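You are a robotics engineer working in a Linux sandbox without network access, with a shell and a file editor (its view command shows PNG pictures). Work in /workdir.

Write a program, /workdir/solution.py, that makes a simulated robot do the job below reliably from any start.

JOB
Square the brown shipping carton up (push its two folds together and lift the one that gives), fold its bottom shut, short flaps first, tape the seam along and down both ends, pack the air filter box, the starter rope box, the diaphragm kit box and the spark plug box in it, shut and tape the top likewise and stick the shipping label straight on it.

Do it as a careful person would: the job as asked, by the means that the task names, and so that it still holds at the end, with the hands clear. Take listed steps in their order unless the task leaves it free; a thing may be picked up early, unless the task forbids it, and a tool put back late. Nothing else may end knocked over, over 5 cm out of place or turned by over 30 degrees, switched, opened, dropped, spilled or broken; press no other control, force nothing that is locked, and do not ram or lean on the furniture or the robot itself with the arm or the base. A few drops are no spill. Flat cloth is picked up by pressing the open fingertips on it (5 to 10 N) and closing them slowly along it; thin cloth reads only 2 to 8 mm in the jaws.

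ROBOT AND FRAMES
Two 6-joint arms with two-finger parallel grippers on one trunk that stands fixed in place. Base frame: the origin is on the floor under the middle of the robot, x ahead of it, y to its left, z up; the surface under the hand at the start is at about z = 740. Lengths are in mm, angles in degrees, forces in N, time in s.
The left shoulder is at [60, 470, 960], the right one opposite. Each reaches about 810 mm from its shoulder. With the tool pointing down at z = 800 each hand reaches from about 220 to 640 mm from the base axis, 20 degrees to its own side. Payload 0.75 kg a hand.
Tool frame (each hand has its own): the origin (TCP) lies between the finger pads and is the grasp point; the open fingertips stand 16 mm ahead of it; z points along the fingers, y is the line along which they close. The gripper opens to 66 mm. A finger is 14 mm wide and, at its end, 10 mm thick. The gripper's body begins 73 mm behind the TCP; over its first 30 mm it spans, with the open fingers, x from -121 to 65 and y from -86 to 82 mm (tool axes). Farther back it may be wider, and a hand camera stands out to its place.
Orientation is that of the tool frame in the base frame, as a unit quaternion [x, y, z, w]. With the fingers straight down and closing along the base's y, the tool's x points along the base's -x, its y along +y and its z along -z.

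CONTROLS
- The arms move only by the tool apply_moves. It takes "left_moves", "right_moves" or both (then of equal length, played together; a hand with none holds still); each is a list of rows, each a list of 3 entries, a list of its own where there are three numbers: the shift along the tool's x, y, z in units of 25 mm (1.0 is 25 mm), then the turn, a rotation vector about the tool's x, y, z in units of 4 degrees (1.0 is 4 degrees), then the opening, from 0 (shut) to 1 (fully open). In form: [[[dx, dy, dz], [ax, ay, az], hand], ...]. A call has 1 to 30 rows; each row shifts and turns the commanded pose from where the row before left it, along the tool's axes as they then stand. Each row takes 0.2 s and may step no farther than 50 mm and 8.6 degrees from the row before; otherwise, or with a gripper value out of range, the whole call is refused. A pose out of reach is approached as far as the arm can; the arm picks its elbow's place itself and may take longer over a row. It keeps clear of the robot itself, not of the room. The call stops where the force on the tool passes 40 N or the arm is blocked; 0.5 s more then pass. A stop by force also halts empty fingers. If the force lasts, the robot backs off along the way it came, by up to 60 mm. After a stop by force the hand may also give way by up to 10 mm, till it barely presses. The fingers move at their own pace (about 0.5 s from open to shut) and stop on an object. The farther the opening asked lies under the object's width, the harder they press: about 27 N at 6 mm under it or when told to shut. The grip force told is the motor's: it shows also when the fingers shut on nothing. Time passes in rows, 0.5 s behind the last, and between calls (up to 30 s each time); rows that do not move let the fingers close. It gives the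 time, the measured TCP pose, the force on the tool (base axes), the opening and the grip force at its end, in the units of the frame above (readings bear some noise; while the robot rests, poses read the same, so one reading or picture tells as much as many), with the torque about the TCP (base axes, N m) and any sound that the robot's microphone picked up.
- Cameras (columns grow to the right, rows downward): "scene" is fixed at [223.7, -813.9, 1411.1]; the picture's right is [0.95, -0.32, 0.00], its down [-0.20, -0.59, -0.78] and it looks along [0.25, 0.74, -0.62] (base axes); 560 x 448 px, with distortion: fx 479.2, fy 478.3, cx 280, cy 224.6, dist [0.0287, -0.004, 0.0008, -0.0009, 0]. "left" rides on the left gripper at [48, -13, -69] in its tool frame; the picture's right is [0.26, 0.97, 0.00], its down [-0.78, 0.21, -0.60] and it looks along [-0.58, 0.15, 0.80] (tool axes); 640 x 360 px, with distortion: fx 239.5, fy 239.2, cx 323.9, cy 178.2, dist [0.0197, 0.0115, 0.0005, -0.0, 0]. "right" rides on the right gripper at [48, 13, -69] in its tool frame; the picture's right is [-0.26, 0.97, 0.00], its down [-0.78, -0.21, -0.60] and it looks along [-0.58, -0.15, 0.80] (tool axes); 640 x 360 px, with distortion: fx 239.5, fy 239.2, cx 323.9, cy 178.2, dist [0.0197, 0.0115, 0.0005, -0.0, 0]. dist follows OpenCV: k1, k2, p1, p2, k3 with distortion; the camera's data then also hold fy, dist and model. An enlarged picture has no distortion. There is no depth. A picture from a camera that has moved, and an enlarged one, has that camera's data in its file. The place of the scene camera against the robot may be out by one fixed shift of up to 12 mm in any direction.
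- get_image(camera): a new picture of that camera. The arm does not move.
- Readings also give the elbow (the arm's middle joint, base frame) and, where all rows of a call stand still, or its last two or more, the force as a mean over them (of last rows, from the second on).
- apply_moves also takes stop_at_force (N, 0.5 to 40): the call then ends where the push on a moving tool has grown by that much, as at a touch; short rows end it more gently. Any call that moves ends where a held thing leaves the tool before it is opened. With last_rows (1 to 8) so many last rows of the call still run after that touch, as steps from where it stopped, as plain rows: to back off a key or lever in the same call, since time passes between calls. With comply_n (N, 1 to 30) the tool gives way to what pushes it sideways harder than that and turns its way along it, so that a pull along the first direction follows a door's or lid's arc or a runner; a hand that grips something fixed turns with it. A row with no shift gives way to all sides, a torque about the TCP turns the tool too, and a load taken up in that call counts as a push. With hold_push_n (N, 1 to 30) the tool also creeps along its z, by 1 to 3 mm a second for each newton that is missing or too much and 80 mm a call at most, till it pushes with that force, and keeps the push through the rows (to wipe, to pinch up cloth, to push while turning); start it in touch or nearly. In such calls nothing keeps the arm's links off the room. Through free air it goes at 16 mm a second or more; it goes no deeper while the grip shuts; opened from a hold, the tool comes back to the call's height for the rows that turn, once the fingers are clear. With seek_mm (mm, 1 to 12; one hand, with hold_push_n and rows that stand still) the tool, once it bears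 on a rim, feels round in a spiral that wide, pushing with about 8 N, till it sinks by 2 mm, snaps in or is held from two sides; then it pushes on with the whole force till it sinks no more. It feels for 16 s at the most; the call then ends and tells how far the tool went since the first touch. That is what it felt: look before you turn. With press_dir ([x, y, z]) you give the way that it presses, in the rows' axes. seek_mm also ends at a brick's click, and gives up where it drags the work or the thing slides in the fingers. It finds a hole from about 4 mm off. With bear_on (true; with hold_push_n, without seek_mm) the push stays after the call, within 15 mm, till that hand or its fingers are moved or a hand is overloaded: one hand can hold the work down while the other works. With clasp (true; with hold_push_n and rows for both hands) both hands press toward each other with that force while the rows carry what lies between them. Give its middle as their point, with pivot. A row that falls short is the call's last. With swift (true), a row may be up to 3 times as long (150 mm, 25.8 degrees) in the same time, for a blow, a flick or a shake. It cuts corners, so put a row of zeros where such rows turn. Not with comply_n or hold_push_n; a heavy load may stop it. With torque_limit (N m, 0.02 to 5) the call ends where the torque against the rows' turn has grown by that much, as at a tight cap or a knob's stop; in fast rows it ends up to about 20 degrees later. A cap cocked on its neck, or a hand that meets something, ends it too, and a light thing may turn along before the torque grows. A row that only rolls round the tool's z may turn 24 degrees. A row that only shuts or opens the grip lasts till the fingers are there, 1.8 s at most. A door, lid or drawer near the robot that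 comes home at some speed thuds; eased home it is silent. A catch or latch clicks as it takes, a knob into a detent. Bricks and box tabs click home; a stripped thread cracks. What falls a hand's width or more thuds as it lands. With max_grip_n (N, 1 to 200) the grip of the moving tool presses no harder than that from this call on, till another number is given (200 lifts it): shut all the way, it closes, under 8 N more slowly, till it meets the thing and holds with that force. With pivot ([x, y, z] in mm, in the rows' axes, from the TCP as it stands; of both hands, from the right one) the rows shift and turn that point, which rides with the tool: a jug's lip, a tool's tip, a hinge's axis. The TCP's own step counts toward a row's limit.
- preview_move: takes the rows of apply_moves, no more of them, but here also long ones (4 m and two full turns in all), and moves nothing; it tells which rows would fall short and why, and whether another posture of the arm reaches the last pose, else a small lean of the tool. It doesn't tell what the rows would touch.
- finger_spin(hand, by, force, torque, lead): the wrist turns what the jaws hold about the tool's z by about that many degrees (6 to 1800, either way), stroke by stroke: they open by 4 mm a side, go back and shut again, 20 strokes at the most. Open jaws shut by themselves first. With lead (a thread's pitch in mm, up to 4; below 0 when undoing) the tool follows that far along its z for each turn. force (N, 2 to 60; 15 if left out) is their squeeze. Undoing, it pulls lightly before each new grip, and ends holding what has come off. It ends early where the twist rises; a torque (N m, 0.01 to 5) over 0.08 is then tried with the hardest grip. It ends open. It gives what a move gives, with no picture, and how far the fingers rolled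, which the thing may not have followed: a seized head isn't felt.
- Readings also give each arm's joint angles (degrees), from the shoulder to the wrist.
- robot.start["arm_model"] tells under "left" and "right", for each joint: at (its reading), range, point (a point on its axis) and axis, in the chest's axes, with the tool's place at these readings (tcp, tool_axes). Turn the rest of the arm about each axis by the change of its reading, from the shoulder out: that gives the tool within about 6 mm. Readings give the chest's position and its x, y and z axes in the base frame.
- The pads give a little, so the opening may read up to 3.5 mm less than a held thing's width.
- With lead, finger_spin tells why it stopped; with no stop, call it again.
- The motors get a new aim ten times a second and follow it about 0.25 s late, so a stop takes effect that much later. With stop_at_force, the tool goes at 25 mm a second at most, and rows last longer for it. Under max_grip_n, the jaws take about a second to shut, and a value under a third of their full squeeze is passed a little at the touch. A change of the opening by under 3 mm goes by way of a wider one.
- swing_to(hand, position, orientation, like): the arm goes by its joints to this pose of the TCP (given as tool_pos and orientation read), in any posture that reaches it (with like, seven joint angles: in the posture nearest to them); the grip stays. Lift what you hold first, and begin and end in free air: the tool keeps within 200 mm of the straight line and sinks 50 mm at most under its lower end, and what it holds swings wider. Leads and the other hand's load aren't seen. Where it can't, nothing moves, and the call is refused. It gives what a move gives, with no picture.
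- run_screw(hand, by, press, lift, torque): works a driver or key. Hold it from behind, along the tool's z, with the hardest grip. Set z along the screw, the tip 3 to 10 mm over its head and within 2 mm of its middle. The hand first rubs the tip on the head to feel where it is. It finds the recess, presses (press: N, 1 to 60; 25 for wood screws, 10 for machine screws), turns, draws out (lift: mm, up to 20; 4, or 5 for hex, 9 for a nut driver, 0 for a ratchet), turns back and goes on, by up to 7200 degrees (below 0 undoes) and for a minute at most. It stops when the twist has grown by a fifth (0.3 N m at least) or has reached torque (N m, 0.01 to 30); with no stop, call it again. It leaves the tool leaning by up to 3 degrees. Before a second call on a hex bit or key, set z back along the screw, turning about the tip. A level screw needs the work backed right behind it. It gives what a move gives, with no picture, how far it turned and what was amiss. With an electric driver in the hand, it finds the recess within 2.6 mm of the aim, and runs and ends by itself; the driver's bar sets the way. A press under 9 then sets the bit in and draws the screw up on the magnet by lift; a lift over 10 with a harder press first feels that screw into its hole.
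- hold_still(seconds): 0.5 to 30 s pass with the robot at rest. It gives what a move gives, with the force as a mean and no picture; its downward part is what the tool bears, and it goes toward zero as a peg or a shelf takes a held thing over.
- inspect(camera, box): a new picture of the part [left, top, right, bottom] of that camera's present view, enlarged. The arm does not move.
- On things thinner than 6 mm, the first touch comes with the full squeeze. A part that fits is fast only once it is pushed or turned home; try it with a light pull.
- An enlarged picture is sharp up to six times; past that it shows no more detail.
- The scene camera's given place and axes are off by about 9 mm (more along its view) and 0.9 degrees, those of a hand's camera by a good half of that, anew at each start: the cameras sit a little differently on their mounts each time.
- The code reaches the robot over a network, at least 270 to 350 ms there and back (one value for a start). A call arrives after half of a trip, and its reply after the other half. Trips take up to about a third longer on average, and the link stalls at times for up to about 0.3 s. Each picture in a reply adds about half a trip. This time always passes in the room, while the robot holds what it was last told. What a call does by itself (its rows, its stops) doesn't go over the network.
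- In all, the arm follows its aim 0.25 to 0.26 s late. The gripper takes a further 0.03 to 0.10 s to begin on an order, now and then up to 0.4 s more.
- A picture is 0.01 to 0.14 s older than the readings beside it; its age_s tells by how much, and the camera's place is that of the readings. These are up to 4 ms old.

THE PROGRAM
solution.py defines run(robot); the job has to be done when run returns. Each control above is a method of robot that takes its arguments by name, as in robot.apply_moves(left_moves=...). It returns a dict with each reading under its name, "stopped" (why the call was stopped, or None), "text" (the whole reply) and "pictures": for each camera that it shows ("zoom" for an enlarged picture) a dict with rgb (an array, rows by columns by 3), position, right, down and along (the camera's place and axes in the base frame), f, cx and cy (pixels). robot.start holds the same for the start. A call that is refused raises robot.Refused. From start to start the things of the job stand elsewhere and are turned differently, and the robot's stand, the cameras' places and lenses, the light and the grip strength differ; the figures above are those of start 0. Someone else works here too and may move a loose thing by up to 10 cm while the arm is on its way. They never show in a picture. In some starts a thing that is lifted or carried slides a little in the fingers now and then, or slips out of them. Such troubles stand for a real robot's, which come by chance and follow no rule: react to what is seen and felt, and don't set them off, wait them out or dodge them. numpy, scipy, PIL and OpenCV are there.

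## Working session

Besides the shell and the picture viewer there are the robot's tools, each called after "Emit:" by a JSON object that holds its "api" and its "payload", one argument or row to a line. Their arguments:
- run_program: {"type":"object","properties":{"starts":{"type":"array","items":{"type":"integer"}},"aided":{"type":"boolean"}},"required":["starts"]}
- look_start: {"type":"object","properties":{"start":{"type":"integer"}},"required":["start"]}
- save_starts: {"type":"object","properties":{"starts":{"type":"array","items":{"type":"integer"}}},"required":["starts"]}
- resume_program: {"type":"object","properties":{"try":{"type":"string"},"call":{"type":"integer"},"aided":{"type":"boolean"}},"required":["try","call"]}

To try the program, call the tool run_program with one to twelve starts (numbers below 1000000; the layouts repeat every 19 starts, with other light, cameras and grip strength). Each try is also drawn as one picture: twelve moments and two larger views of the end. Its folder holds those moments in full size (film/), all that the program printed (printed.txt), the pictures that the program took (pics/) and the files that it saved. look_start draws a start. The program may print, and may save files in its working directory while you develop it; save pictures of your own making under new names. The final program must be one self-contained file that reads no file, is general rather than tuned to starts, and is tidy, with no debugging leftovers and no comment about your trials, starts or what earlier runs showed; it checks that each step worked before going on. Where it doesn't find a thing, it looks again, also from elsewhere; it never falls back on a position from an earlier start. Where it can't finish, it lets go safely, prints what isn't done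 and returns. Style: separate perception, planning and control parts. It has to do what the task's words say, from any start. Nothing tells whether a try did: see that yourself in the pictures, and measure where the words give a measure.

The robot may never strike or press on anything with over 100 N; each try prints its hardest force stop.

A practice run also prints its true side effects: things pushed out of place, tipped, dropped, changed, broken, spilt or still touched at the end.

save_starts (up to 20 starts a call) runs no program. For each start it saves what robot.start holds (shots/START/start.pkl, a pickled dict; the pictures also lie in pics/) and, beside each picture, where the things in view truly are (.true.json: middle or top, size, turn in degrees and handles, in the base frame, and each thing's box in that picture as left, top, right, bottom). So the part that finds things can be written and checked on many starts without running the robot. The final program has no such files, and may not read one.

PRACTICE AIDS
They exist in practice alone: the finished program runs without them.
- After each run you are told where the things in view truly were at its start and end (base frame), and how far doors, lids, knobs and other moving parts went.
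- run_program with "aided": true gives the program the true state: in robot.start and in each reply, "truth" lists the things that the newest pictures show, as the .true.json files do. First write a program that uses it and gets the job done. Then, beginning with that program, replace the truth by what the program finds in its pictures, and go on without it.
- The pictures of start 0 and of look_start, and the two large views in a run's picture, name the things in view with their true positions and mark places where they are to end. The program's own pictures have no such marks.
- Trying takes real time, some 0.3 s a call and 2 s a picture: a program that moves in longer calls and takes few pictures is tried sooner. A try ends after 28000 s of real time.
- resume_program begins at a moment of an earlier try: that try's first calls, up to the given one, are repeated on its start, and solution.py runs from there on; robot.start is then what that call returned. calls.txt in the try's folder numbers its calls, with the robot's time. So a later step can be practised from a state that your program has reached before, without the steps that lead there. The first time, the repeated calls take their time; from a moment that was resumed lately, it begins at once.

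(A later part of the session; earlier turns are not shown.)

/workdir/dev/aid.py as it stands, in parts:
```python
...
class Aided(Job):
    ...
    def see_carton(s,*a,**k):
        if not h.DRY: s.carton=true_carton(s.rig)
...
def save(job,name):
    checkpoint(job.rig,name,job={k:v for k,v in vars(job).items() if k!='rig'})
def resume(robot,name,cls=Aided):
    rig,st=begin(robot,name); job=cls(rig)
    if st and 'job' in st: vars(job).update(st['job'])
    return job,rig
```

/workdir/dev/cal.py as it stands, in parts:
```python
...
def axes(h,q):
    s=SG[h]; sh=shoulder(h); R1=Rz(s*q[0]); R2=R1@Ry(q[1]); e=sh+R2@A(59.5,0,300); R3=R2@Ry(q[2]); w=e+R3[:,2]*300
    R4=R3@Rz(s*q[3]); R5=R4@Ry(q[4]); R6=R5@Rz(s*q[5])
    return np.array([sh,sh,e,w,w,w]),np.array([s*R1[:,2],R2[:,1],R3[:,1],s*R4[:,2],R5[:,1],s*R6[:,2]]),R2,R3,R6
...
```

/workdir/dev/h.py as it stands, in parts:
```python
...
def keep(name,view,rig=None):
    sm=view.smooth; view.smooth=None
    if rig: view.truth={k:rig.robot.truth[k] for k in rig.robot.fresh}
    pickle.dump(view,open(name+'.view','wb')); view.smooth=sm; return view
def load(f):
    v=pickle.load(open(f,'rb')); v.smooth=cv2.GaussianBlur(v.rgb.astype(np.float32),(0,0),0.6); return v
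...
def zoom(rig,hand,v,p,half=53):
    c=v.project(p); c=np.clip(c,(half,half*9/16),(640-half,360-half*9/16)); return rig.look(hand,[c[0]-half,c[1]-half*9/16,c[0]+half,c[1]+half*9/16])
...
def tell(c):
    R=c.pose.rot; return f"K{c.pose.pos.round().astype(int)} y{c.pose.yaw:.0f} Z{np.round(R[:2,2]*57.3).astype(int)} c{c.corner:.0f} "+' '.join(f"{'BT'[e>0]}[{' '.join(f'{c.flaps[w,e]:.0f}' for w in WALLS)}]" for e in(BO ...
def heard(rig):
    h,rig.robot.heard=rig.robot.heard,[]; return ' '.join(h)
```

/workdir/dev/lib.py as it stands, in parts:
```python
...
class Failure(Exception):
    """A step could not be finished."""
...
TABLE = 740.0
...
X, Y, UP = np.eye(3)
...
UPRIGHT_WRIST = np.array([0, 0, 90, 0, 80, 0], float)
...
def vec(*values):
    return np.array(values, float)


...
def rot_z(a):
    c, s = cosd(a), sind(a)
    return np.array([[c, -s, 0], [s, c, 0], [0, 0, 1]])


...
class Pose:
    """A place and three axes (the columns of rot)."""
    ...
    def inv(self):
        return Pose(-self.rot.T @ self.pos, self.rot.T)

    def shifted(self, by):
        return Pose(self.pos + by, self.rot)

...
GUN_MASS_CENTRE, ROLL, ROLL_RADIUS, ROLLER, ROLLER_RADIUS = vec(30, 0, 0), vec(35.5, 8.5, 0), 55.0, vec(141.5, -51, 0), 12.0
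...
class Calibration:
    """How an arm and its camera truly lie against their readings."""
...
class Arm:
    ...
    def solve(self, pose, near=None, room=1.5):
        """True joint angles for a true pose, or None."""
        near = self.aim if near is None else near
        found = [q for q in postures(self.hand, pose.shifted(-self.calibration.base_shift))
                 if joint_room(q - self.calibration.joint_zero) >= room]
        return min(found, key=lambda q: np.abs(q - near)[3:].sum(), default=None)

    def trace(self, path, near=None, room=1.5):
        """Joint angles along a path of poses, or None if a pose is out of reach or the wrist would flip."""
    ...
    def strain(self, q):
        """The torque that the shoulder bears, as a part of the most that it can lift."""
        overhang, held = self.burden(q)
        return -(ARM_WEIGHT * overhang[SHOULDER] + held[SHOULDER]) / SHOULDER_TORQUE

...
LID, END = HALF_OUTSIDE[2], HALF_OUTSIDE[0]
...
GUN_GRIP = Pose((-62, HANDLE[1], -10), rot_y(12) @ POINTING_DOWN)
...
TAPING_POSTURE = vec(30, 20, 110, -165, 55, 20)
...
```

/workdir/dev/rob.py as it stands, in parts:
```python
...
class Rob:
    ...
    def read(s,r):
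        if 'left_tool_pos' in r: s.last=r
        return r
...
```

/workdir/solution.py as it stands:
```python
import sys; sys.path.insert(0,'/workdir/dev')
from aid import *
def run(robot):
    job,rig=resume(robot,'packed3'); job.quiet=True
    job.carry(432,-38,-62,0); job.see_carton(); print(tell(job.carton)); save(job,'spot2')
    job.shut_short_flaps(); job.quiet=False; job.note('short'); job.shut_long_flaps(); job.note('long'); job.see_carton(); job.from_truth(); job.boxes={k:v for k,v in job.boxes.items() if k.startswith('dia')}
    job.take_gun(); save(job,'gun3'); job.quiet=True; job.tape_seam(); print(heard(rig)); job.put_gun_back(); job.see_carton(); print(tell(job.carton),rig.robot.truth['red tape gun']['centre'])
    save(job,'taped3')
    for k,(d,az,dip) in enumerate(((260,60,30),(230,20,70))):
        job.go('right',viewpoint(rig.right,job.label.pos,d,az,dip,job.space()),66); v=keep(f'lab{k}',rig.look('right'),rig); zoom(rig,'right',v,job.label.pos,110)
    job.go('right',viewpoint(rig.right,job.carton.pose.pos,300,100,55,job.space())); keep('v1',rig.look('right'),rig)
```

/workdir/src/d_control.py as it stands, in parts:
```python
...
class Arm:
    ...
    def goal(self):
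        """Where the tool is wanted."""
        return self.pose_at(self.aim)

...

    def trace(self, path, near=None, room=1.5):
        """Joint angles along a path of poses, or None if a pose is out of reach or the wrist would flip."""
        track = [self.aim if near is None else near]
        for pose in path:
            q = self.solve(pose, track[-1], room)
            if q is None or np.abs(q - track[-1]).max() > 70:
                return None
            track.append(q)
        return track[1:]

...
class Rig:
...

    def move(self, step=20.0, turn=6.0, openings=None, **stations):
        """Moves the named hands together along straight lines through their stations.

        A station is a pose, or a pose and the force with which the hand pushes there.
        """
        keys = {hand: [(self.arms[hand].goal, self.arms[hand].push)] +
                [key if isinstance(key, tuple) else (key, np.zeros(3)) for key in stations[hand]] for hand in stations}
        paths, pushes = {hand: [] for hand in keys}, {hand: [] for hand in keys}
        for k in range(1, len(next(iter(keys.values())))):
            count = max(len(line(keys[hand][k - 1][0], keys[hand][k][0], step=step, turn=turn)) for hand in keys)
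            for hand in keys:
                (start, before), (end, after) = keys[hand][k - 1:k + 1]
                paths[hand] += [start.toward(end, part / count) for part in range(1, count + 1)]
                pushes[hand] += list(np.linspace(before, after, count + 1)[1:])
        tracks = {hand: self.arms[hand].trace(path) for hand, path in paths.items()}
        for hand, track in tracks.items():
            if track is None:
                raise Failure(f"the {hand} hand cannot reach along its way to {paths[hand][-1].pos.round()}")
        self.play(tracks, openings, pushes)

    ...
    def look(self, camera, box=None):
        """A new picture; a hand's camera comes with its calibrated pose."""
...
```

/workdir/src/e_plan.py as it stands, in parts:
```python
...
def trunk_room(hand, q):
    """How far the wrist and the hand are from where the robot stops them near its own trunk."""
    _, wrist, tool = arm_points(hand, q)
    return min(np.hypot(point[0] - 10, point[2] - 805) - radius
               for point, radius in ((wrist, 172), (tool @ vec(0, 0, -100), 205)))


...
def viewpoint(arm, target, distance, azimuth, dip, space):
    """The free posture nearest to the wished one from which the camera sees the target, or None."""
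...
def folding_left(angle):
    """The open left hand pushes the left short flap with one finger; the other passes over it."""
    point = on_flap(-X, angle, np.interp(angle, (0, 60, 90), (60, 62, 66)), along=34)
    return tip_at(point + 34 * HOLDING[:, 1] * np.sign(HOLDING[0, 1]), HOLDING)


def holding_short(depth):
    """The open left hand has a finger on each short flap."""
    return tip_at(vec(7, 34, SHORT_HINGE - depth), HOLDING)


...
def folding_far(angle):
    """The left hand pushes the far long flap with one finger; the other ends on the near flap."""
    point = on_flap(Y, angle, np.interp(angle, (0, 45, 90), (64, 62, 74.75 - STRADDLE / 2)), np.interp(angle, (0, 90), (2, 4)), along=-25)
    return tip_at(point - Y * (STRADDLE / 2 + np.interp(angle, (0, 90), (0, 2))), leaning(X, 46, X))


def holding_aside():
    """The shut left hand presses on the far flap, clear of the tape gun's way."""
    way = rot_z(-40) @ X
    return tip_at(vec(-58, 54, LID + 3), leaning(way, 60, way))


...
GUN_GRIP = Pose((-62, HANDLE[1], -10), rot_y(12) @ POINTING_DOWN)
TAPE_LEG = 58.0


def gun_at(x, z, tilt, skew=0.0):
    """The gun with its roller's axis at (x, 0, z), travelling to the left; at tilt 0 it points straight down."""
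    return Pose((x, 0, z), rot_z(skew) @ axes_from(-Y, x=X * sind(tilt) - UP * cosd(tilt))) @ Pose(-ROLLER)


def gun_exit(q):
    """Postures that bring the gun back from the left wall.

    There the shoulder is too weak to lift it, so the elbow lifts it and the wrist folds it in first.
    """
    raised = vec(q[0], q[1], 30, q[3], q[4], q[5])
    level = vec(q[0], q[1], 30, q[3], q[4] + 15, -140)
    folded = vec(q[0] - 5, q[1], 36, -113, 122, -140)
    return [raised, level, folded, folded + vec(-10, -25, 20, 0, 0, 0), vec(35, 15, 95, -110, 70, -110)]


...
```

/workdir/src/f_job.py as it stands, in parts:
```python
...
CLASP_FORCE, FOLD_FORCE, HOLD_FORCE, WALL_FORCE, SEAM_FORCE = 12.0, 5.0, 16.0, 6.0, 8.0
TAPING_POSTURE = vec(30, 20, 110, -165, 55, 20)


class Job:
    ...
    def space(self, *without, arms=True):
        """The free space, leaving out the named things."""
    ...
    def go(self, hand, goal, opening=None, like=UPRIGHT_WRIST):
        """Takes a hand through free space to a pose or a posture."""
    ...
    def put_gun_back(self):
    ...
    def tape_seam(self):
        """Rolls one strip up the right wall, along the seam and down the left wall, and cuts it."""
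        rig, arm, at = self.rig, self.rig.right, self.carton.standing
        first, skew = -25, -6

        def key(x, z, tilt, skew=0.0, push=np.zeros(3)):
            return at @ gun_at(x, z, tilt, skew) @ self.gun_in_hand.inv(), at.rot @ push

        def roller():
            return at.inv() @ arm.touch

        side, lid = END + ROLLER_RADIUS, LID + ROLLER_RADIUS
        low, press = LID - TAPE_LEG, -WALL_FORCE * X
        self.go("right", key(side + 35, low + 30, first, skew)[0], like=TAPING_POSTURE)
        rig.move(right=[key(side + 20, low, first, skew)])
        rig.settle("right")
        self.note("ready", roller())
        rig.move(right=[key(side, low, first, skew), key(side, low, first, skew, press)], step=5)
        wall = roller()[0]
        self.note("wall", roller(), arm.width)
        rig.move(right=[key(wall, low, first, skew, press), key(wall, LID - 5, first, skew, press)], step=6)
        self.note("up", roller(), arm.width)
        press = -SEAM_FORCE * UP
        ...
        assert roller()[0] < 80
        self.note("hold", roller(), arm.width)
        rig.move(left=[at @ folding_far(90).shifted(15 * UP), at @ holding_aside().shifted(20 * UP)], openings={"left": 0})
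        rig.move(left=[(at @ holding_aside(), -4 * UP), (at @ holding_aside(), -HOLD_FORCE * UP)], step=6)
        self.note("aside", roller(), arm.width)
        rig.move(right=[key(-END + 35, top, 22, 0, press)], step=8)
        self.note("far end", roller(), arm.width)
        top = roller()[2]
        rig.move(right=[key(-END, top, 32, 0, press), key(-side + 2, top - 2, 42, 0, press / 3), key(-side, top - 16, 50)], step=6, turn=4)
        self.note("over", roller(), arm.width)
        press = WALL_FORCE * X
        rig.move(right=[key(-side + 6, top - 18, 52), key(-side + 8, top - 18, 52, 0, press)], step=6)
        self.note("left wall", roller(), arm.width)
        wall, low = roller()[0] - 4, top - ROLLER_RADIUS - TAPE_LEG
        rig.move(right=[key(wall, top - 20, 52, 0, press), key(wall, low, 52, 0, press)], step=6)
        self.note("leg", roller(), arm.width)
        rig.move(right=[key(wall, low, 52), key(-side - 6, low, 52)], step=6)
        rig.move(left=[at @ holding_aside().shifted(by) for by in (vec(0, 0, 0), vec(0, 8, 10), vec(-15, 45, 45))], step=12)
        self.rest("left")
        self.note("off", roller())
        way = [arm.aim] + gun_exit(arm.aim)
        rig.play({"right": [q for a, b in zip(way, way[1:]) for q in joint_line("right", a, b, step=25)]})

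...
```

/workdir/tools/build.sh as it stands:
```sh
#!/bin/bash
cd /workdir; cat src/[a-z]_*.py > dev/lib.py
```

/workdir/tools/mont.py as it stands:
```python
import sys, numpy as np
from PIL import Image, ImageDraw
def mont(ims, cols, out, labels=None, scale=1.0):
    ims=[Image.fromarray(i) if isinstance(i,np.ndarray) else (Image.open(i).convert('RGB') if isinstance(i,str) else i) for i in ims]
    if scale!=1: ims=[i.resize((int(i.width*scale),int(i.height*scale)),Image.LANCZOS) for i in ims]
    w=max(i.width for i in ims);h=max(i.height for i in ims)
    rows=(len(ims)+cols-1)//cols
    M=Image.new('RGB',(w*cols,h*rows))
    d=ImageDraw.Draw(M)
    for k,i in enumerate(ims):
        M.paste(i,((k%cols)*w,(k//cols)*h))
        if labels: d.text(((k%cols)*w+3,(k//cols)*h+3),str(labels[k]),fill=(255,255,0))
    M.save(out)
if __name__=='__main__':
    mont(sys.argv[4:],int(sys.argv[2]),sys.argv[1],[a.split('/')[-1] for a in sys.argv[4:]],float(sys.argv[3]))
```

```bash
cd /workdir; cat runs/027*/solution.py; echo -------; cat runs/028*/solution.py; echo ------; cat runs/008*/solution.py; cat dev/lay.py
```

```text
import sys; sys.path.insert(0,'/workdir/dev')
from h import *
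def run(robot):
    rig,st=begin(robot,'near2'); F=st['flat']; OP=45
    E,U,T=vec(0,OP/2,TIP),vec(0,-OP/2-6,TIP),vec(0,0,TIP)
    def onwall(s,th,r,off): return vec(s*110+r*cosd(th)+s*off*sind(th),0,3.5+r*sind(th)-s*off*cosd(th))
    def L(th,back=0):
        p=np.interp(th,(0,16,55,135),(68,64,35,24)); R=axes_from((cosd(p),0,-sind(p)),x=(0,-1,0))
        if th<=55: return F@Pose((-112-back,0,np.interp(th,(16,55),(3,8))),R)@Pose(-E)
        return F@Pose(onwall(-1,th,np.interp(th,(55,135),(58,66)),3.5+back),R)@Pose(-U)
    def R(th,back=0,lean=25):
        lean=np.interp(th,(16,70),(lean,70)); Q=axes_from((-sind(lean),0,-cosd(lean)),x=(1,0,0))
        r=np.interp(th,(0,20,50),(152,152,138)); off=np.interp(th,(0,20,50,90,120),(2,4,7,5.5,4.5))
        return F@tip(onwall(1,th,r,off)+(back*vec(sind(th),0,-cosd(th)) if th>30 else vec(back,0,0)),Q)
    def squeeze(th,f,dl=0,dr=0):
        d=F.rot@unit((220+150*cosd(th),0,150*sind(th))); rig.left.push=(E if th<=55 else U,f*d*(1,1,0)-dl*UP); rig.right.push=(T,-f*d-dr*UP)
    def stt():
        a,b=F.inv()@(rig.left.pose@E),F.inv()@(rig.right.pose@T); return f"{a[[0,2]]}{b[[0,2]]} d{np.linalg.norm(a-b):.1f} {angles(rig)[:6]} {angles(rig)[-3:]}"
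    rig.look('scene')
    for lean,f in ((25,12),(25,8),(18,16),(32,16),(25,18)):
        squeeze(0,0,4,3); rig.move_both(L(0,6),R(0,6,lean))
        squeeze(0,f/2,5,3); rig.move_both(L(0),R(0,0,lean)); squeeze(0,f,5,2); rig.play({h:[rig.arms[h].aim]*2 for h in HANDS}); s=stt()
        squeeze(12,f,5); rig.move_both(L(12),R(12,0,lean),step=7); print(lean,f,s,'|',stt())
        if f==18: break
        squeeze(0,4,4); rig.move_both(L(0),R(2,0,lean),step=7)
    def both(ths,back=0):
        rig.follow({'left':[L(t,back) for t in ths],'right':[R(t,back) for t in ths]})
        print(ths[-1],F.inv()@(rig.left.pose@U),F.inv()@(rig.right.pose@T),rig.left.force,rig.right.force,angles(rig)[:6],angles(rig)[-24:])
    last=12
    for th,f,dl in ((20,14,5),(32,8,4),(44,5,2),(56,4,0),(88,4,0),(120,4,0)):
        squeeze(th,f,dl); both(list(range(last+4,th,4))+[th]); last=th
    for top in (120,130,140):
        squeeze(top,4)
        if top>120: both(list(range(70,top+1,5)))
        rig.left.push=rig.right.push=None
        both(list(range(top-5,69,-5))); c=true_carton(rig); print('rest',tell(c))
        if c.corner>87: break
    both([70],25)
    checkpoint(rig,'sq',flat=F)
-------
import sys; sys.path.insert(0,'/workdir/dev')
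from h import *
def run(robot):
    rig,st=begin(robot,'sq'); F=st['flat']; OP=45
    F=on_table(413,52,-90)
    E,U,T=vec(0,OP/2,TIP),vec(0,-OP/2-6,TIP),vec(0,0,TIP)
    def onwall(s,th,r,off): return vec(s*110+r*cosd(th)+s*off*sind(th),0,3.5+r*sind(th)-s*off*cosd(th))
    def L(th,back=0):
        p=np.interp(th,(0,16,55,135),(68,64,35,26)); R=axes_from((cosd(p),0,-sind(p)),x=(0,-1,0))
        return F@Pose(onwall(-1,th,np.interp(th,(55,135),(58,70)),3.5+back),R)@Pose(-U)
    def R(th,back=0,lean=25):
        lean=np.interp(th,(16,70),(lean,70)); Q=axes_from((-sind(lean),0,-cosd(lean)),x=(1,0,0))
        r=np.interp(th,(0,20,50),(152,152,138)); off=np.interp(th,(0,20,50,90,120),(2,4,7,5.5,4.5))
        return F@tip(onwall(1,th,r,off+back),Q)
    def squeeze(th,f,dl=0,dr=0):
        d=F.rot@unit((220+150*cosd(th),0,150*sind(th))); rig.left.push=(E if th<=55 else U,f*d*(1,1,0)-dl*UP); rig.right.push=(T,-f*d-dr*UP)
    def both(ths,back=0):
        rig.follow({'left':[L(t,back) for t in ths],'right':[R(t,back) for t in ths]})
    rig.look('scene'); both([73])
    for dwell in (0,5,20):
        squeeze(125,4); both(list(range(75,126,5))); 
        if dwell: rig.wait(dwell)
        print(dwell,rig.left.force,rig.right.force,angles(rig)[:6],angles(rig)[-24:])
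        rig.left.push=rig.right.push=None
        both(list(range(123,94,-3))); rig.follow({'left':[L(95,b) for b in np.arange(1,16)],'right':[R(95,b) for b in np.arange(1,16)*3]}); c=true_carton(rig); print('rest',tell(c))
        rig.wait(10); c=true_carton(rig); print('rest',tell(c))
        if dwell<20: F=on_table(413,rig.robot.truth['carton']['centre'][1],-90); both([80],3)
    checkpoint(rig,'sq2',flat=F)
    # flip
    def clasp(hand,K,back=0,at=35):
        s=SIDE[hand]; return K@tip((-s*(113.5+back),-at,0),axes_from((s,0,0),x=(0,1,0)))
    K=c.pose
    rig.move_both(clasp('left',K,25),clasp('right',K,25),openings={'left':40,'right':40}); rig.settle(*HANDS)
    rig.move_both(clasp('left',K,2),clasp('right',K,2),step=10)
    def press(K,f):
        for h in HANDS: rig.arms[h].push=(T,SIDE[h]*f*K.rot[:,0])
    press(K,12); rig.move_both(clasp('left',K),clasp('right',K)); print('clasp',tell(true_carton(rig)),rig.left.force,rig.right.force)
    G=Pose((420,10,740+127+2),rot_z(-90)@rot_x(180))
    path=line(K,K.shifted(UP*85),G.shifted(UP*30),G.shifted(UP*8),step=20,turn=6)
    rig.follow({h:[clasp(h,k) for k in path] for h in HANDS}); print('air',tell(true_carton(rig)),rig.left.force,rig.right.force); show(rig)
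    rig.move_both(clasp('left',G),clasp('right',G),step=4); print('down',tell(true_carton(rig)))
    press(G,0); rig.move_both(clasp('left',G,3),clasp('right',G,3)); rig.left.push=rig.right.push=None
    rig.move_both(clasp('left',G,30),clasp('right',G,30),step=10); print('free',tell(true_carton(rig)))
    checkpoint(rig,'up',flat=F)
------
import sys; sys.path.insert(0,'/workdir/dev')
from h import *
def go(rig,hand,q,floor=900,**kw):
    return rig.play({hand:overhead_track(rig.arms[hand],q,floor)},**kw)
def run(robot):
    rig,st=begin(robot)
    rig.play({h:overhead_track(rig.arms[h],rest_posture(h),960) for h in HANDS}); show(rig,'rest')
    a=rig.right; flat=None
    for az in (0,30,-30):
        m=vec(400,-70,TABLE); go(rig,'right',inverse('right',looking_at('right',m,420,bearing(m-shoulder('right'))+az,65)))
        flat=find_flat(keep('find',rig.look('right')))
        if flat: break
    print(flat.pos,flat.yaw); views=[]
    for h in ('right','left'):
        for q in calibration_postures(rig.arms[h],flat@(FLAT_MIDDLE,0,5)):
            go(rig,h,q,880); views.append(keep(f'c{len(views)}',rig.look(h))); print(rig.arms[h].error(),end='')
        go(rig,h,rest_posture(h),900)
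    t=time.process_time(); arms,flat,fit=calibrate(views,flat); print('\n',time.process_time()-t,flat.pos,flat.yaw,np.array(fit))
    for h in HANDS: rig.arms[h].set_calibration(arms[h]); print(arms[h].values)
    rig.look('scene')
    checkpoint(rig,'cal',flat=flat)
    # gripper silhouette
    k=0
    for roll in (0,90):
        P=Pose((380,-60,900),POINTING_DOWN@rot_z(roll))
        go(rig,'right',rig.right.solve(P)); rig.settle('right'); show(rig,'sil',['right'])
        go(rig,'left',rig.left.solve(looking_at('left',vec(380,-60,960),300,-90,5,0)))
        v=rig.look('left'); v.other=rig.right.pose; keep(f's{k}',v); k+=1
import json,glob,cv2,numpy as np
from lib import *
def things(k):
    T={}
    for f in glob.glob(f'/workdir/shots/{k}/pics/*.true.json'):
        for t in json.load(open(f))['things']: T[t['name'].replace('brown shipping carton ','').replace('brown shipping ','')]=t
    return T
if __name__=='__main__':
    S=0.33; W,H=int(1150*S),int(800*S); im=np.full((H*5,W*4,3),255,np.uint8)
    for k in range(19):
        T=things(k); o=np.array([(k%4)*W,(k//4)*H])
        def px(p): p=np.atleast_2d(p); return (np.c_[(520-p[:,1]),(900-p[:,0])]*S+o).astype(np.int32)
        def rect(P,x0,x1,y0,y1,c,fill=True):
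            q=px(P@np.array([(x0,y0,0),(x1,y0,0),(x1,y1,0),(x0,y1,0)])); (cv2.fillPoly(im,[q],c) if fill else cv2.polylines(im,[q],True,c))
        for x in range(200,900,100): cv2.line(im,tuple(px((x,520))[0]),tuple(px((x,-620))[0]),(225,225,225) if x!=400 else (160,160,160))
        for y in range(-600,600,100): cv2.line(im,tuple(px((150,y))[0]),tuple(px((850,y))[0]),(225,225,225) if y else (160,160,160))
        for n,c in (('carton',(120,170,210)),('air filter box',(200,90,30)),('starter rope box',(40,140,40)),('diaphragm kit box',(40,40,200)),('spark plug box',(0,200,230)),('shipping label',(90,90,90)),('red tape gun',(0,90,255)),('carton leaflet',(200,0,200))):
            if n not in T: continue
            t=T[n]; P=on_table(*t['centre'][:2],t['yaw']); s=t['size']
            if n=='carton': rect(P,-110,260,-127,127,c); rect(P,-110,110,-51,51,(0,0,0),False)
            elif n=='shipping label': rect(P,-60,60,-33,85,c); rect(P,-38,38,-57,57,(200,200,200))
            else: rect(P,-s[0]/2,s[0]/2,-s[1]/2,s[1]/2,c,n not in('red tape gun','carton leaflet'))
        cv2.putText(im,str(k),tuple(o+(5,20)),0,.6,(0,0,0),2)
        print(k,{n[:6]:[int(v) for v in T[n]['centre'][:2]]+[int(T[n]['yaw'])] for n in ('carton','shipping label','red tape gun','carton leaflet') if n in T})
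    cv2.imwrite('/workdir/v/a.png',im)
```

```bash
cd /workdir/dev; cat > t_win.py <<'E'
from h import *
d=pickle.load(open('/workdir/runs/052_start14/ck_gun3.pkl','rb')); rig=d['rig']; R,L=rig.right,rig.left
for a in (R,L): a.calibration=Calibration(a.hand)
hold=GUN_GRIP.inv()
side,lid=END+ROLLER_RADIUS,LID+ROLLER_RADIUS
def start_skew(at,first=-25,leg=58):
    for skew in range(0,-15,-1):
        P=[at@gun_at(x,z,first,skew)@hold.inv() for x,z in((side+30,LID-leg+25),(side+18,LID-leg),(side-5,LID-leg),(side-5,LID),(side,lid+8))]
        q=R.solve(P[0],TAPING_POSTURE,3)
        if q is not None and np.abs(q-TAPING_POSTURE).max()<90:
            t=R.trace(P,q,3)
            if t and min(trunk_room('right',k) for k in t)>5: return -skew
    return 99
def end_leg(at,tilt):
    for leg in range(70,20,-2):
        P=[at@gun_at(x,z,tilt)@hold.inv() for x,z in((-side-7,LID-leg),(-side+4,LID-leg))]
        Q=[R.solve(p,vec(70,60,60,-100,90,-100),3) for p in P]
        if all(q is not None for q in Q) and min(trunk_room('right',q) for q in Q)>5: return leg
    return 0
def left(at):
    P=[at@holding_short(18),at@folding_left(100),at@folding_far(90),at@holding_aside(),at@folding_left(-18).shifted(35*UP),at@folding_far(-40)]
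    Q=[L.solve(p,UPRIGHT_WRIST,0) for p in P]
    return min(-99 if q is None else q[2] for q in Q), max(9 if q is None else L.strain(q) for q in Q)
for roll,z in((180,TABLE+127),(0,TABLE+LID)):
  for yaw in(-56,-60,-64,-68):
    print('roll',roll,'yaw',yaw,' skew/leg52/leg46/leftJ3')
    for x in(410,420,430,440,450):
        print(x,end=': ')
        for y in(-10,-20,-30,-40,-50,-60):
            at=Pose((x,y,z),rot_z(yaw)); l=left(at); print(f"{y}:{start_skew(at):2d}/{end_leg(at,52):2d}/{end_leg(at,46):2d}/{l[0]:3.0f}",end='  ')
        print()
E
python3 t_win.py
```

```text
roll 180 yaw -56  skew/leg52/leg46/leftJ3
410: -10: 9/70/70/ 55  -20:10/70/70/ 51  -30:11/70/70/-99  -40:12/70/70/-99  -50:13/70/70/-99  -60:14/70/70/-99  
420: -10: 9/70/70/ 51  -20:10/70/70/ 47  -30:11/70/70/ 42  -40:12/70/70/ 36  -50:13/70/70/-99  -60:14/70/70/-99  
430: -10:10/70/70/ 48  -20:11/70/70/ 43  -30:12/70/70/ 38  -40:13/70/70/ 30  -50:14/70/70/-99  -60:99/70/70/-99  
440: -10:10/70/70/ 44  -20:11/70/70/ 38  -30:12/70/70/ 32  -40:13/70/70/ 21  -50:14/70/70/-99  -60:99/70/70/-99  
450: -10:11/70/70/ 39  -20:11/70/70/ 33  -30:12/70/70/ 23  -40:13/70/70/-99  -50:14/70/70/-99  -60:99/70/70/-99  
roll 180 yaw -60  skew/leg52/leg46/leftJ3
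410: -10: 5/70/70/ 53  -20: 6/70/70/ 49  -30: 7/70/70/ 45  -40: 8/70/70/ 39  -50: 9/70/70/ 32  -60:10/70/70/ 22  
420: -10: 5/70/70/ 50  -20: 6/70/70/ 45  -30: 7/70/70/ 40  -40: 8/70/70/ 34  -50:10/70/70/ 25  -60:11/70/70/-99  
430: -10: 6/70/70/ 46  -20: 7/70/70/ 41  -30: 8/70/70/ 35  -40: 9/70/70/ 27  -50:10/70/70/-99  -60:11/70/70/-99  
440: -10: 6/70/70/ 42  -20: 7/70/70/ 36  -30: 8/70/70/ 28  -40: 9/70/70/-99  -50:10/70/70/-99  -60:11/70/70/-99  
450: -10: 7/70/70/ 36  -20: 8/70/70/ 29  -30: 9/70/70/-99  -40:10/70/70/-99  -50:11/70/70/-99  -60:12/70/70/-99  
roll 180 yaw -64  skew/leg52/leg46/leftJ3
410: -10: 1/40/70/ 52  -20: 2/70/70/ 47  -30: 3/70/70/ 43  -40: 4/70/70/ 37  -50: 5/70/70/ 29  -60: 6/70/70/-99  
420: -10: 2/ 0/70/ 48  -20: 3/70/70/ 43  -30: 4/70/70/ 38  -40: 5/70/70/ 31  -50: 6/70/70/-99  -60: 7/70/70/-99  
430: -10: 2/ 0/70/ 44  -20: 3/70/70/ 39  -30: 4/70/70/ 32  -40: 5/70/70/ 22  -50: 6/70/70/-99  -60: 7/70/70/-99  
440: -10: 2/ 0/70/ 39  -20: 3/70/70/ 33  -30: 4/70/70/ 24  -40: 5/70/70/-99  -50: 6/70/70/-99  -60: 7/70/70/-99  
450: -10: 3/ 0/70/ 34  -20: 4/70/70/ 25  -30: 5/70/70/-99  -40: 6/70/70/-99  -50: 7/70/70/-99  -60: 8/70/70/-99  
roll 180 yaw -68  skew/leg52/leg46/leftJ3
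410: -10: 0/ 0/ 0/ 50  -20: 0/ 0/70/ 46  -30: 0/40/70/ 40  -40: 0/70/70/ 34  -50: 1/70/70/ 25  -60: 2/70/70/-99  
420: -10: 0/ 0/ 0/ 46  -20: 0/ 0/54/ 41  -30: 0/ 0/70/ 35  -40: 1/70/70/ 27  -50: 2/70/70/-99  -60: 3/70/70/-99  
430: -10: 0/ 0/ 0/ 42  -20: 0/ 0/ 0/ 36  -30: 0/ 0/70/ 29  -40: 1/70/70/-99  -50: 2/70/70/-99  -60: 3/70/70/-99  
440: -10: 0/ 0/ 0/ 37  -20: 0/ 0/ 0/ 30  -30: 0/ 0/70/-99  -40: 1/70/70/-99  -50: 3/70/70/-99  -60: 4/70/70/-99  
450: -10: 0/ 0/ 0/ 30  -20: 0/ 0/ 0/-99  -30: 1/ 0/70/-99  -40: 2/66/70/-99  -50: 3/70/70/-99  -60: 4/70/70/-99  
roll 0 yaw -56  skew/leg52/leg46/leftJ3
410: -10: 9/30/46/ 62  -20:10/30/46/ 58  -30:11/30/46/ 54  -40:12/30/46/ 50  -50:13/30/46/-99  -60:14/30/46/ 40  
420: -10:10/38/56/ 59  -20:11/38/56/ 55  -30:12/38/56/ 51  -40:13/38/56/ 46  -50:14/38/56/ 41  -60:99/38/56/-99  
430: -10:10/48/68/ 55  -20:11/48/68/ 52  -30:12/48/68/ 47  -40:13/48/68/ 42  -50:14/48/68/ 36  -60:99/48/68/ 28  
440: -10:11/60/70/ 52  -20:12/60/70/ 48  -30:13/60/70/ 43  -40:14/60/70/ 37  -50:99/60/70/ 30  -60:99/60/70/-99  
450: -10:11/70/70/ 48  -20:12/70/70/ 43  -30:13/70/70/ 38  -40:14/70/70/ 31  -50:99/70/70/-99  -60:99/70/70/-99  
roll 0 yaw -60  skew/leg52/leg46/leftJ3
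410: -10: 6/36/52/ 60  -20: 7/36/52/ 57  -30: 8/36/52/ 53  -40: 9/36/52/ 48  -50:10/36/52/ 43  -60:11/36/52/ 37  
420: -10: 6/46/64/ 57  -20: 7/46/64/ 53  -30: 8/46/64/ 49  -40: 9/46/64/ 44  -50:10/46/64/ 39  -60:11/46/64/ 32  
430: -10: 6/50/70/ 54  -20: 7/58/70/ 50  -30: 8/58/70/ 45  -40: 9/58/70/ 40  -50:10/58/70/ 33  -60:11/58/70/ 24  
440: -10: 7/46/70/ 50  -20: 8/70/70/ 46  -30: 9/70/70/ 41  -40:10/70/70/ 35  -50:11/70/70/ 26  -60:12/70/70/-99  
450: -10: 7/40/70/ 46  -20: 8/66/70/ 41  -30: 9/70/70/ 36  -40:10/70/70/ 28  -50:11/70/70/-99  -60:12/70/70/-99  
roll 0 yaw -64  skew/leg52/leg46/leftJ3
410: -10: 2/ 0/42/ 59  -20: 3/26/62/ 55  -30: 4/44/62/ 51  -40: 5/44/62/ 47  -50: 6/44/62/ 41  -60: 7/44/62/ 35  
420: -10: 2/ 0/36/ 56  -20: 3/ 0/68/ 52  -30: 4/52/70/ 47  -40: 5/56/70/ 42  -50: 6/56/70/ 36  -60: 7/56/70/ 28  
430: -10: 3/ 0/30/ 52  -20: 3/ 0/62/ 48  -30: 5/48/70/ 43  -40: 6/70/70/ 38  -50: 7/70/70/ 30  -60: 8/70/70/-99  
440: -10: 3/ 0/22/ 48  -20: 4/ 0/58/ 44  -30: 5/44/70/ 38  -40: 6/68/70/ 32  -50: 7/70/70/ 21  -60: 8/70/70/-99  
450: -10: 3/ 0/ 0/ 44  -20: 4/ 0/52/ 39  -30: 5/38/70/ 32  -40: 6/64/70/ 23  -50: 7/70/70/-99  -60: 8/70/70/-99  
roll 0 yaw -68  skew/leg52/leg46/leftJ3
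410: -10: 0/ 0/ 0/ 57  -20: 0/ 0/ 0/ 53  -30: 0/ 0/44/ 49  -40: 1/26/70/ 45  -50: 2/56/70/ 39  -60: 3/56/70/ 32  
420: -10: 0/ 0/ 0/ 54  -20: 0/ 0/ 0/ 50  -30: 0/ 0/38/ 45  -40: 1/ 0/68/ 40  -50: 2/52/70/ 33  -60: 3/70/70/ 24  
430: -10: 0/ 0/ 0/ 50  -20: 0/ 0/ 0/ 46  -30: 1/ 0/30/ 41  -40: 2/ 0/62/ 35  -50: 3/48/70/ 26  -60: 4/70/70/-99  
440: -10: 0/ 0/ 0/ 46  -20: 0/ 0/ 0/ 42  -30: 1/ 0/22/ 36  -40: 2/ 0/56/ 28  -50: 3/42/70/-99  -60: 4/68/70/-99  
450: -10: 0/ 0/ 0/ 42  -20: 0/ 0/ 0/ 36  -30: 1/ 0/ 0/ 29  -40: 2/ 0/50/-99  -50: 3/34/70/-99  -60: 4/62/70/-99  
```

```bash
cd /workdir; python3 - <<'E'
import re
p='src/e_plan.py'; s=open(p).read()
s=s.replace('''def gun_exit(q):''','''def plan_taping(arm, at, hold):
    """The least skew with which the arm gets the gun up the right wall, and the most tilt with
    which it gets it down the left one; or None. The hold is the gun's pose in the tool's axes."""
    def reaches(places, tilt, skew, like):
        track = [arm.solve(at @ gun_at(x, z, tilt, skew) @ hold.inv(), like, room=3) for x, z in places]
        return all(q is not None and np.abs(q - like).max() < 90 and trunk_room(arm.hand, q) > 5 for q in track)

    low = LID - TAPE_LEG
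    up = ((ROLLER_SIDE + 30, low + 25), (ROLLER_SIDE + 18, low), (ROLLER_SIDE - 5, low), (ROLLER_SIDE - 5, ROLLER_LID + 8))
    down = ((-ROLLER_SIDE - 5, low + 8), (-ROLLER_SIDE + 4, low + 8), (-ROLLER_SIDE - 5, LID))
    skew = next((skew for skew in range(0, -13, -1) if reaches(up, FIRST_TILT, skew, TAPING_START)), None)
    tilt = next((tilt for tilt in range(52, 43, -2) if reaches(down, tilt, 0, TAPING_END)), None)
    return None if None in (skew, tilt) else (skew, tilt)


def gun_exit(q):''')
s=s.replace('''TAPE_LEG = 58.0
''','''TAPE_LEG, FIRST_TILT = 58.0, -25.0
ROLLER_SIDE, ROLLER_LID = END + ROLLER_RADIUS, LID + ROLLER_RADIUS
TAPING_START, TAPING_END = vec(30, 20, 110, -165, 55, 20), vec(70, 60, 60, -100, 90, -100)
''')
open(p,'w').write(s)
p='src/f_job.py'; s=open(p).read()
s=s.replace("TAPING_POSTURE = vec(30, 20, 110, -165, 55, 20)\n","").replace('TAPING_POSTURE','TAPING_START')
s=s.replace("        first, skew = -25, -6\n","""        plan = plan_taping(arm, at, self.gun_in_hand)
        if plan is None:
            raise Failure("the tape gun cannot reach round the carton")
        first, (skew, last) = FIRST_TILT, plan
        print('plan', plan)
""")
s=s.replace("side, lid = END + ROLLER_RADIUS, LID + ROLLER_RADIUS","side, lid = ROLLER_SIDE, ROLLER_LID")
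s=s.replace("key(side + 35, low + 30, first, skew)","key(side + 30, low + 25, first, skew)").replace("key(side + 20, low, first, skew)","key(side + 18, low, first, skew)")
s=s.replace("key(-side + 2, top - 2, 42, 0, press / 3), key(-side, top - 16, 50)]","key(-side + 2, top - 2, last - 8, 0, press / 3), key(-side, top - 16, last - 2)]")
s=s.replace("key(-side + 6, top - 18, 52), key(-side + 8, top - 18, 52, 0, press)]","key(-side + 6, top - 18, last), key(-side + 8, top - 18, last, 0, press)]")
s=s.replace("rig.move(right=[key(wall, top - 20, 52, 0, press), key(wall, low, 52, 0, press)], step=6)","rig.move(right=[key(wall, top - 20, last, 0, press), key(wall, low, last, 0, press)], step=6, partly=True)")
s=s.replace("rig.move(right=[key(wall, low, 52), key(-side - 6, low, 52)], step=6)","rig.move(right=[arm.goal, arm.goal.shifted(at.rot @ (-10 * X))], step=4, partly=True)")
open(p,'w').write(s)
p='src/d_control.py'; s=open(p).read()
s=s.replace('''    def trace(self, path, near=None, room=1.5):
        """Joint angles along a path of poses, or None if a pose is out of reach or the wrist would flip."""
        track = [self.aim if near is None else near]
        for pose in path:
            q = self.solve(pose, track[-1], room)
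            if q is None or np.abs(q - track[-1]).max() > 70:
                return None
            track.append(q)
''','''    def trace(self, path, near=None, room=1.5, partly=False):
        """Joint angles along a path of poses. Where a pose is out of reach or the wrist would flip,
        it gives None, or with partly it stays at the last pose that it reaches."""
        track = [self.aim if near is None else near]
        for pose in path:
            q = self.solve(pose, track[-1], room)
            if q is None or np.abs(q - track[-1]).max() > 70:
                return (track + track[-1:] * len(path))[1:len(path) + 1] if partly else None
            track.append(q)
''')
s=s.replace("def move(self, step=20.0, turn=6.0, openings=None, **stations):","def move(self, step=20.0, turn=6.0, openings=None, partly=False, **stations):")
s=s.replace("self.arms[hand].trace(path) for hand","self.arms[hand].trace(path, partly=partly) for hand")
open(p,'w').write(s)
E
sh tools/build.sh
cat > solution.py <<'E'
import sys; sys.path.insert(0,'/workdir/dev')
from aid import *
def run(robot):
    job,rig=resume(robot,'gun3'); job.quiet=False
    job.tape_seam(); print(heard(rig)); job.put_gun_back(); job.see_carton(); print(tell(job.carton),rig.robot.truth['red tape gun']['centre'])
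    save(job,'taped3')
    for k,(d,az,dip) in enumerate(((260,60,30),(230,20,70))):
        job.go('right',viewpoint(rig.right,job.label.pos,d,az,dip,job.space()),66); v=keep(f'lab{k}',rig.look('right'),rig); zoom(rig,'right',v,job.label.pos,110)
    job.go('right',viewpoint(rig.right,job.carton.pose.pos,300,100,55,job.space())); keep('v1',rig.look('right'),rig)
E
cd dev; python3 dry.py 052_start14 gun3
```

```text
resumed 052_start14/ck_gun3.pkl
plan (-5, 50)
ready [ 49.  34.  93.  53.  14. 116.] [  26.   30.  125. -168.   76.   20.]
wall [ 49.  34.  93.  53.  14. 116.] [  29.   30.  125. -165.   76.   19.]
up [ 49.  34.  93.  53.  14. 116.] [  29.   21.  125. -164.   68.   16.]
over [ 49.  34.  93.  53.  14. 116.] [  39.   16.  120. -158.   61.   -7.]
top [ 49.  34.  93.  53.  14. 116.] [  40.   17.  120. -157.   62.   -8.]
hold [ 49.  34.  93.  53.  14. 116.] [  51.   20.  113. -149.   61.  -22.]
aside [29. 49. 72. 69. 65. 67.] [  51.   20.  113. -149.   61.  -22.]
far end [29. 49. 72. 69. 65. 67.] [  70.   36.   85. -130.   57.  -65.]
over [29. 49. 72. 69. 65. 67.] [  78.   59.   50. -118.   52. -106.]
left wall [29. 49. 72. 69. 65. 67.] [  78.   59.   52. -118.   52. -107.]
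leg [29. 49. 72. 69. 65. 67.] [  78.   65.   50. -121.   54. -103.]
off [ -2. -15. 110.   0.  85.  -2.] [  79.   67.   45. -119.   53. -106.]

K[440 -39 792] y-66 Z[0 0] c88 B[90 90 90 90] T[90 90 90 90] [454.0, -341.0, 880.0]
CK taped3 000_start14 call 377 t 918.2
dry ok, t 98 call 345
```

Emit:
{"api": "resume_program", "payload": {
  "try": "052_start14",
  "call": 345,
  "aided": true
}}

```text
start 14: the program ran to its end; ended at 941 s after 51 calls; force stops 0; side effects: none; picture: runs/053_start14/film.png
truly, at the start (base frame, mm): brown shipping carton middle [405.0, 55.0, 742.0], turned -90.0 degrees; air filter box middle [289.0, 320.0, 757.0], turned -90.0 degrees; brown shipping carton inside top [360.0, 55.0, 818.0], turned -90.0 degrees; starter rope box middle [523.0, 217.0, 755.0], turned -177.0 degrees; diaphragm kit box middle [615.0, 103.0, 751.0], turned -94.0 degrees; spark plug box middle [427.0, 308.0, 753.0], turned 22.0 degrees; shipping label middle [605.0, -170.0, 815.0], turned -90.0 degrees; brown shipping carton back bottom flap middle [316.0, -95.0, 751.0], turned to 0.0 degrees (shut 90.0, open 0.0); brown shipping carton back wall middle [405.0, -95.0, 751.0], turned to 178.0 degrees (shut 90.0, open 0.0); brown shipping carton back top flap middle [494.0, -95.0, 751.0], turned to 0.0 degrees (shut 90.0, open 0.0); brown shipping carton front bottom flap middle [316.0, 55.0, 742.0], turned to 0.0 degrees (shut 90.0, open 0.0); brown shipping carton left bottom flap middle [320.0, 90.0, 748.0], turned to 0.0 degrees (shut 90.0, open 0.0); brown shipping carton left wall middle [405.0, 90.0, 748.0], turned to 2.0 degrees (shut 90.0, open 0.0); brown shipping carton front top flap middle [494.0, 55.0, 742.0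], turned to 0.0 degrees (shut 90.0, open 0.0); brown shipping carton left top flap middle [490.0, 90.0, 748.0], turned to 0.0 degrees (shut 90.0, open 0.0); red tape gun middle [449.0, -346.0, 769.0], turned 10.0 degrees
truly, at the end (base frame, mm): brown shipping carton middle [507.0, -4.0, 792.0], turned -65.0 degrees; air filter box middle [456.0, -75.0, 764.0], turned 115.0 degrees; starter rope box middle [419.0, 3.0, 762.0], turned 115.0 degrees; diaphragm kit box middle [615.0, 103.0, 751.0], turned -94.0 degrees; spark plug box middle [456.0, -75.0, 794.0], turned 116.0 degrees; shipping label middle [605.0, -170.0, 815.0], turned -90.0 degrees; brown shipping carton right top flap middle [468.0, -106.0, 839.0], turned to 90.0 degrees (shut 90.0, open 0.0); brown shipping carton back top flap middle [405.0, -58.0, 843.0], turned to 90.2 degrees (shut 90.0, open 0.0); brown shipping carton right wall middle [486.0, -140.0, 792.0], turned to 87.5 degrees (shut 90.0, open 0.0); brown shipping carton front top flap middle [472.0, -20.0, 843.0], turned to 90.3 degrees (shut 90.0, open 0.0); brown shipping carton back wall middle [370.0, -74.0, 792.0], turned to 92.5 degrees (shut 90.0, open 0.0); brown shipping carton right bottom flap middle [468.0, -106.0, 745.0], turned to 89.7 degrees (shut 90.0, open 0.0); brown shipping carton left top flap middle [409.0, 29.0, 839.0], turned to 90.0 degrees (shut 90.0, open 0.0); brown shipping carton back bottom flap middle [405.0, -58.0, 742.0], turned to 90.0 degrees (shut 90.0, open 0.0); label feeder middle [631.0, -170.0, 777.0], turned -90.0 degrees; brown shipping carton front bottom flap middle [472.0, -20.0, 742.0], turned to 90.0 degrees (shut 90.0, open 0.0)
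truly, parts that move: brown shipping carton back bottom flap turns from 90 (shut) to 0 (open) degrees: 0 at the start, 0 to 90.1 on the way, 90 at the end; brown shipping carton back wall turns from 90 (shut) to 0 (open) degrees: 178 at the start, 92.5 to 178 on the way, 92.5 at the end; brown shipping carton back top flap turns from 90 (shut) to 0 (open) degrees: 0 at the start, -32.4 to 90.4 on the way, 90.2 at the end; brown shipping carton front bottom flap turns from 90 (shut) to 0 (open) degrees: 0 at the start, 0 to 90.1 on the way, 90 at the end; brown shipping carton left bottom flap turns from 90 (shut) to 0 (open) degrees: 0 at the start, 0 to 89.8 on the way, 89.7 at the end; brown shipping carton left wall turns from 90 (shut) to 0 (open) degrees: 2 at the start, 2 to 87.5 on the way, 87.5 at the end; brown shipping carton front top flap turns from 90 (shut) to 0 (open) degrees: 0 at the start, -35.3 to 90.3 on the way, 90.3 at the end; brown shipping carton left top flap turns from 90 (shut) to 0 (open) degrees: 0 at the start, 0 to 110.7 on the way, 90 at the end
resumed 052_start14/ck_gun3.pkl
plan (-5, 50)
ready [143.6  -1.3  -6.5] true [143.   6.   1.] grip off [1. 7. 6.] tw [ 0.3  0.7 -0.1] K[439 -39 792] y-65 Z[0 0] c88 [-7. -3. -1.] 
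wall [123.9  -0.2  -3.8] 22.0 true [126.   6.   2.] grip off [1. 6. 6.] tw [-0.   0.1  0. ] K[439 -39 792] y-65 Z[0 0] c88 [ 0. -7. -0.] 351:rip
up [113.7  -2.7  48.9] 22.7 true [126.   6.  47.] grip off [0. 6. 6.] tw [ 0.8 -3.7 -0.3] K[439 -39 792] y-65 Z[0 0] c88 [  7.  -1. -10.] 353:snap, rip, snap, rip, rip
over [97.1 -0.3 68.3] 21.9 true [97.  8. 74.] grip off [-2.  5.  6.] tw [ 0.8 -0.1  0. ] K[439 -39 792] y-65 Z[0 0] c88 [-0. -2. -8.] 
top [97.9 -1.  58.3] 22.0 true [97.  7. 64.] grip off [-1.  5.  6.] tw [0.9 0.3 0.1] K[439 -39 792] y-65 Z[0 0] c88 [-3. -5.  4.] 357:rip
hold [35.7  1.5 58. ] 21.9 true [32. 11. 64.] grip off [-1.  4.  6.] tw [1.3 0.9 0.3] K[439 -39 792] y-65 Z[0 0] c88 [-2. -5.  7.] 359:rip, rip
aside [34.7  1.7 58. ] 21.9 true [30.  9. 64.] grip off [-2.  4.  6.] tw [0.8 1.1 0.1] K[439 -39 792] y-65 Z[0 0] c88 [-2. -3.  8.] 362:rip
far end [-72.8   0.5  58.6] 21.9 true [-75.   8.  63.] grip off [-3.  2.  5.] tw [0.9 0.1 0.6] K[439 -39 792] y-65 Z[0 0] c88 [-2. -7.  6.] 364:rip, rip, rip
over [-127.3   -1.6   45.9] 21.9 true [-133.    7.   49.] grip off [-6.  1.  5.] tw [0.9 0.5 1.5] K[439 -39 792] y-65 Z[0 0] c88 [ -3. -11.  -2.] 366:rip, rip
left wall [-117.1    0.8   47.2] 22.0 true [-128.    9.   46.] grip off [-5.  1.  5.] tw [0.7 2.5 1.3] K[439 -39 792] y-65 Z[0 0] c88 [ 0. 17. -7.] 368:rip
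leg [-113.     1.1   -2.4] 22.6 true [-127.   12.   -9.] grip off [-5.  2.  3.] tw [1.  4.  1.8] K[439 -39 792] y-65 Z[0 0] c88 [-4. -7. -0.] 370:rip, snap, rip
off [-134.7   -1.2   -9.8] true [-149.    9.  -15.] grip off [-4.  1.  4.] tw [1.1 3.8 1.9] K[439 -39 792] y-65 Z[0 0] c88 [-1. -7. -2.] 
376:snap
K[439 -39 792] y-65 Z[0 0] c88 B[90 90 90 90] T[90 90 90 90] [458.0, -341.0, 769.0]
CK taped3 053_start14 call 388 t 925.2
```

```bash
cd /workdir; ls runs/053_start14/pics | tail -8; python3 tools/mont.py v/a.png 2 1 $(ls runs/053_start14/pics/*.png | tail -5)
```

```text
451_zoom.json
451_zoom.png
453_right.json
453_right.png
454_zoom.json
454_zoom.png
456_right.json
456_right.png
```

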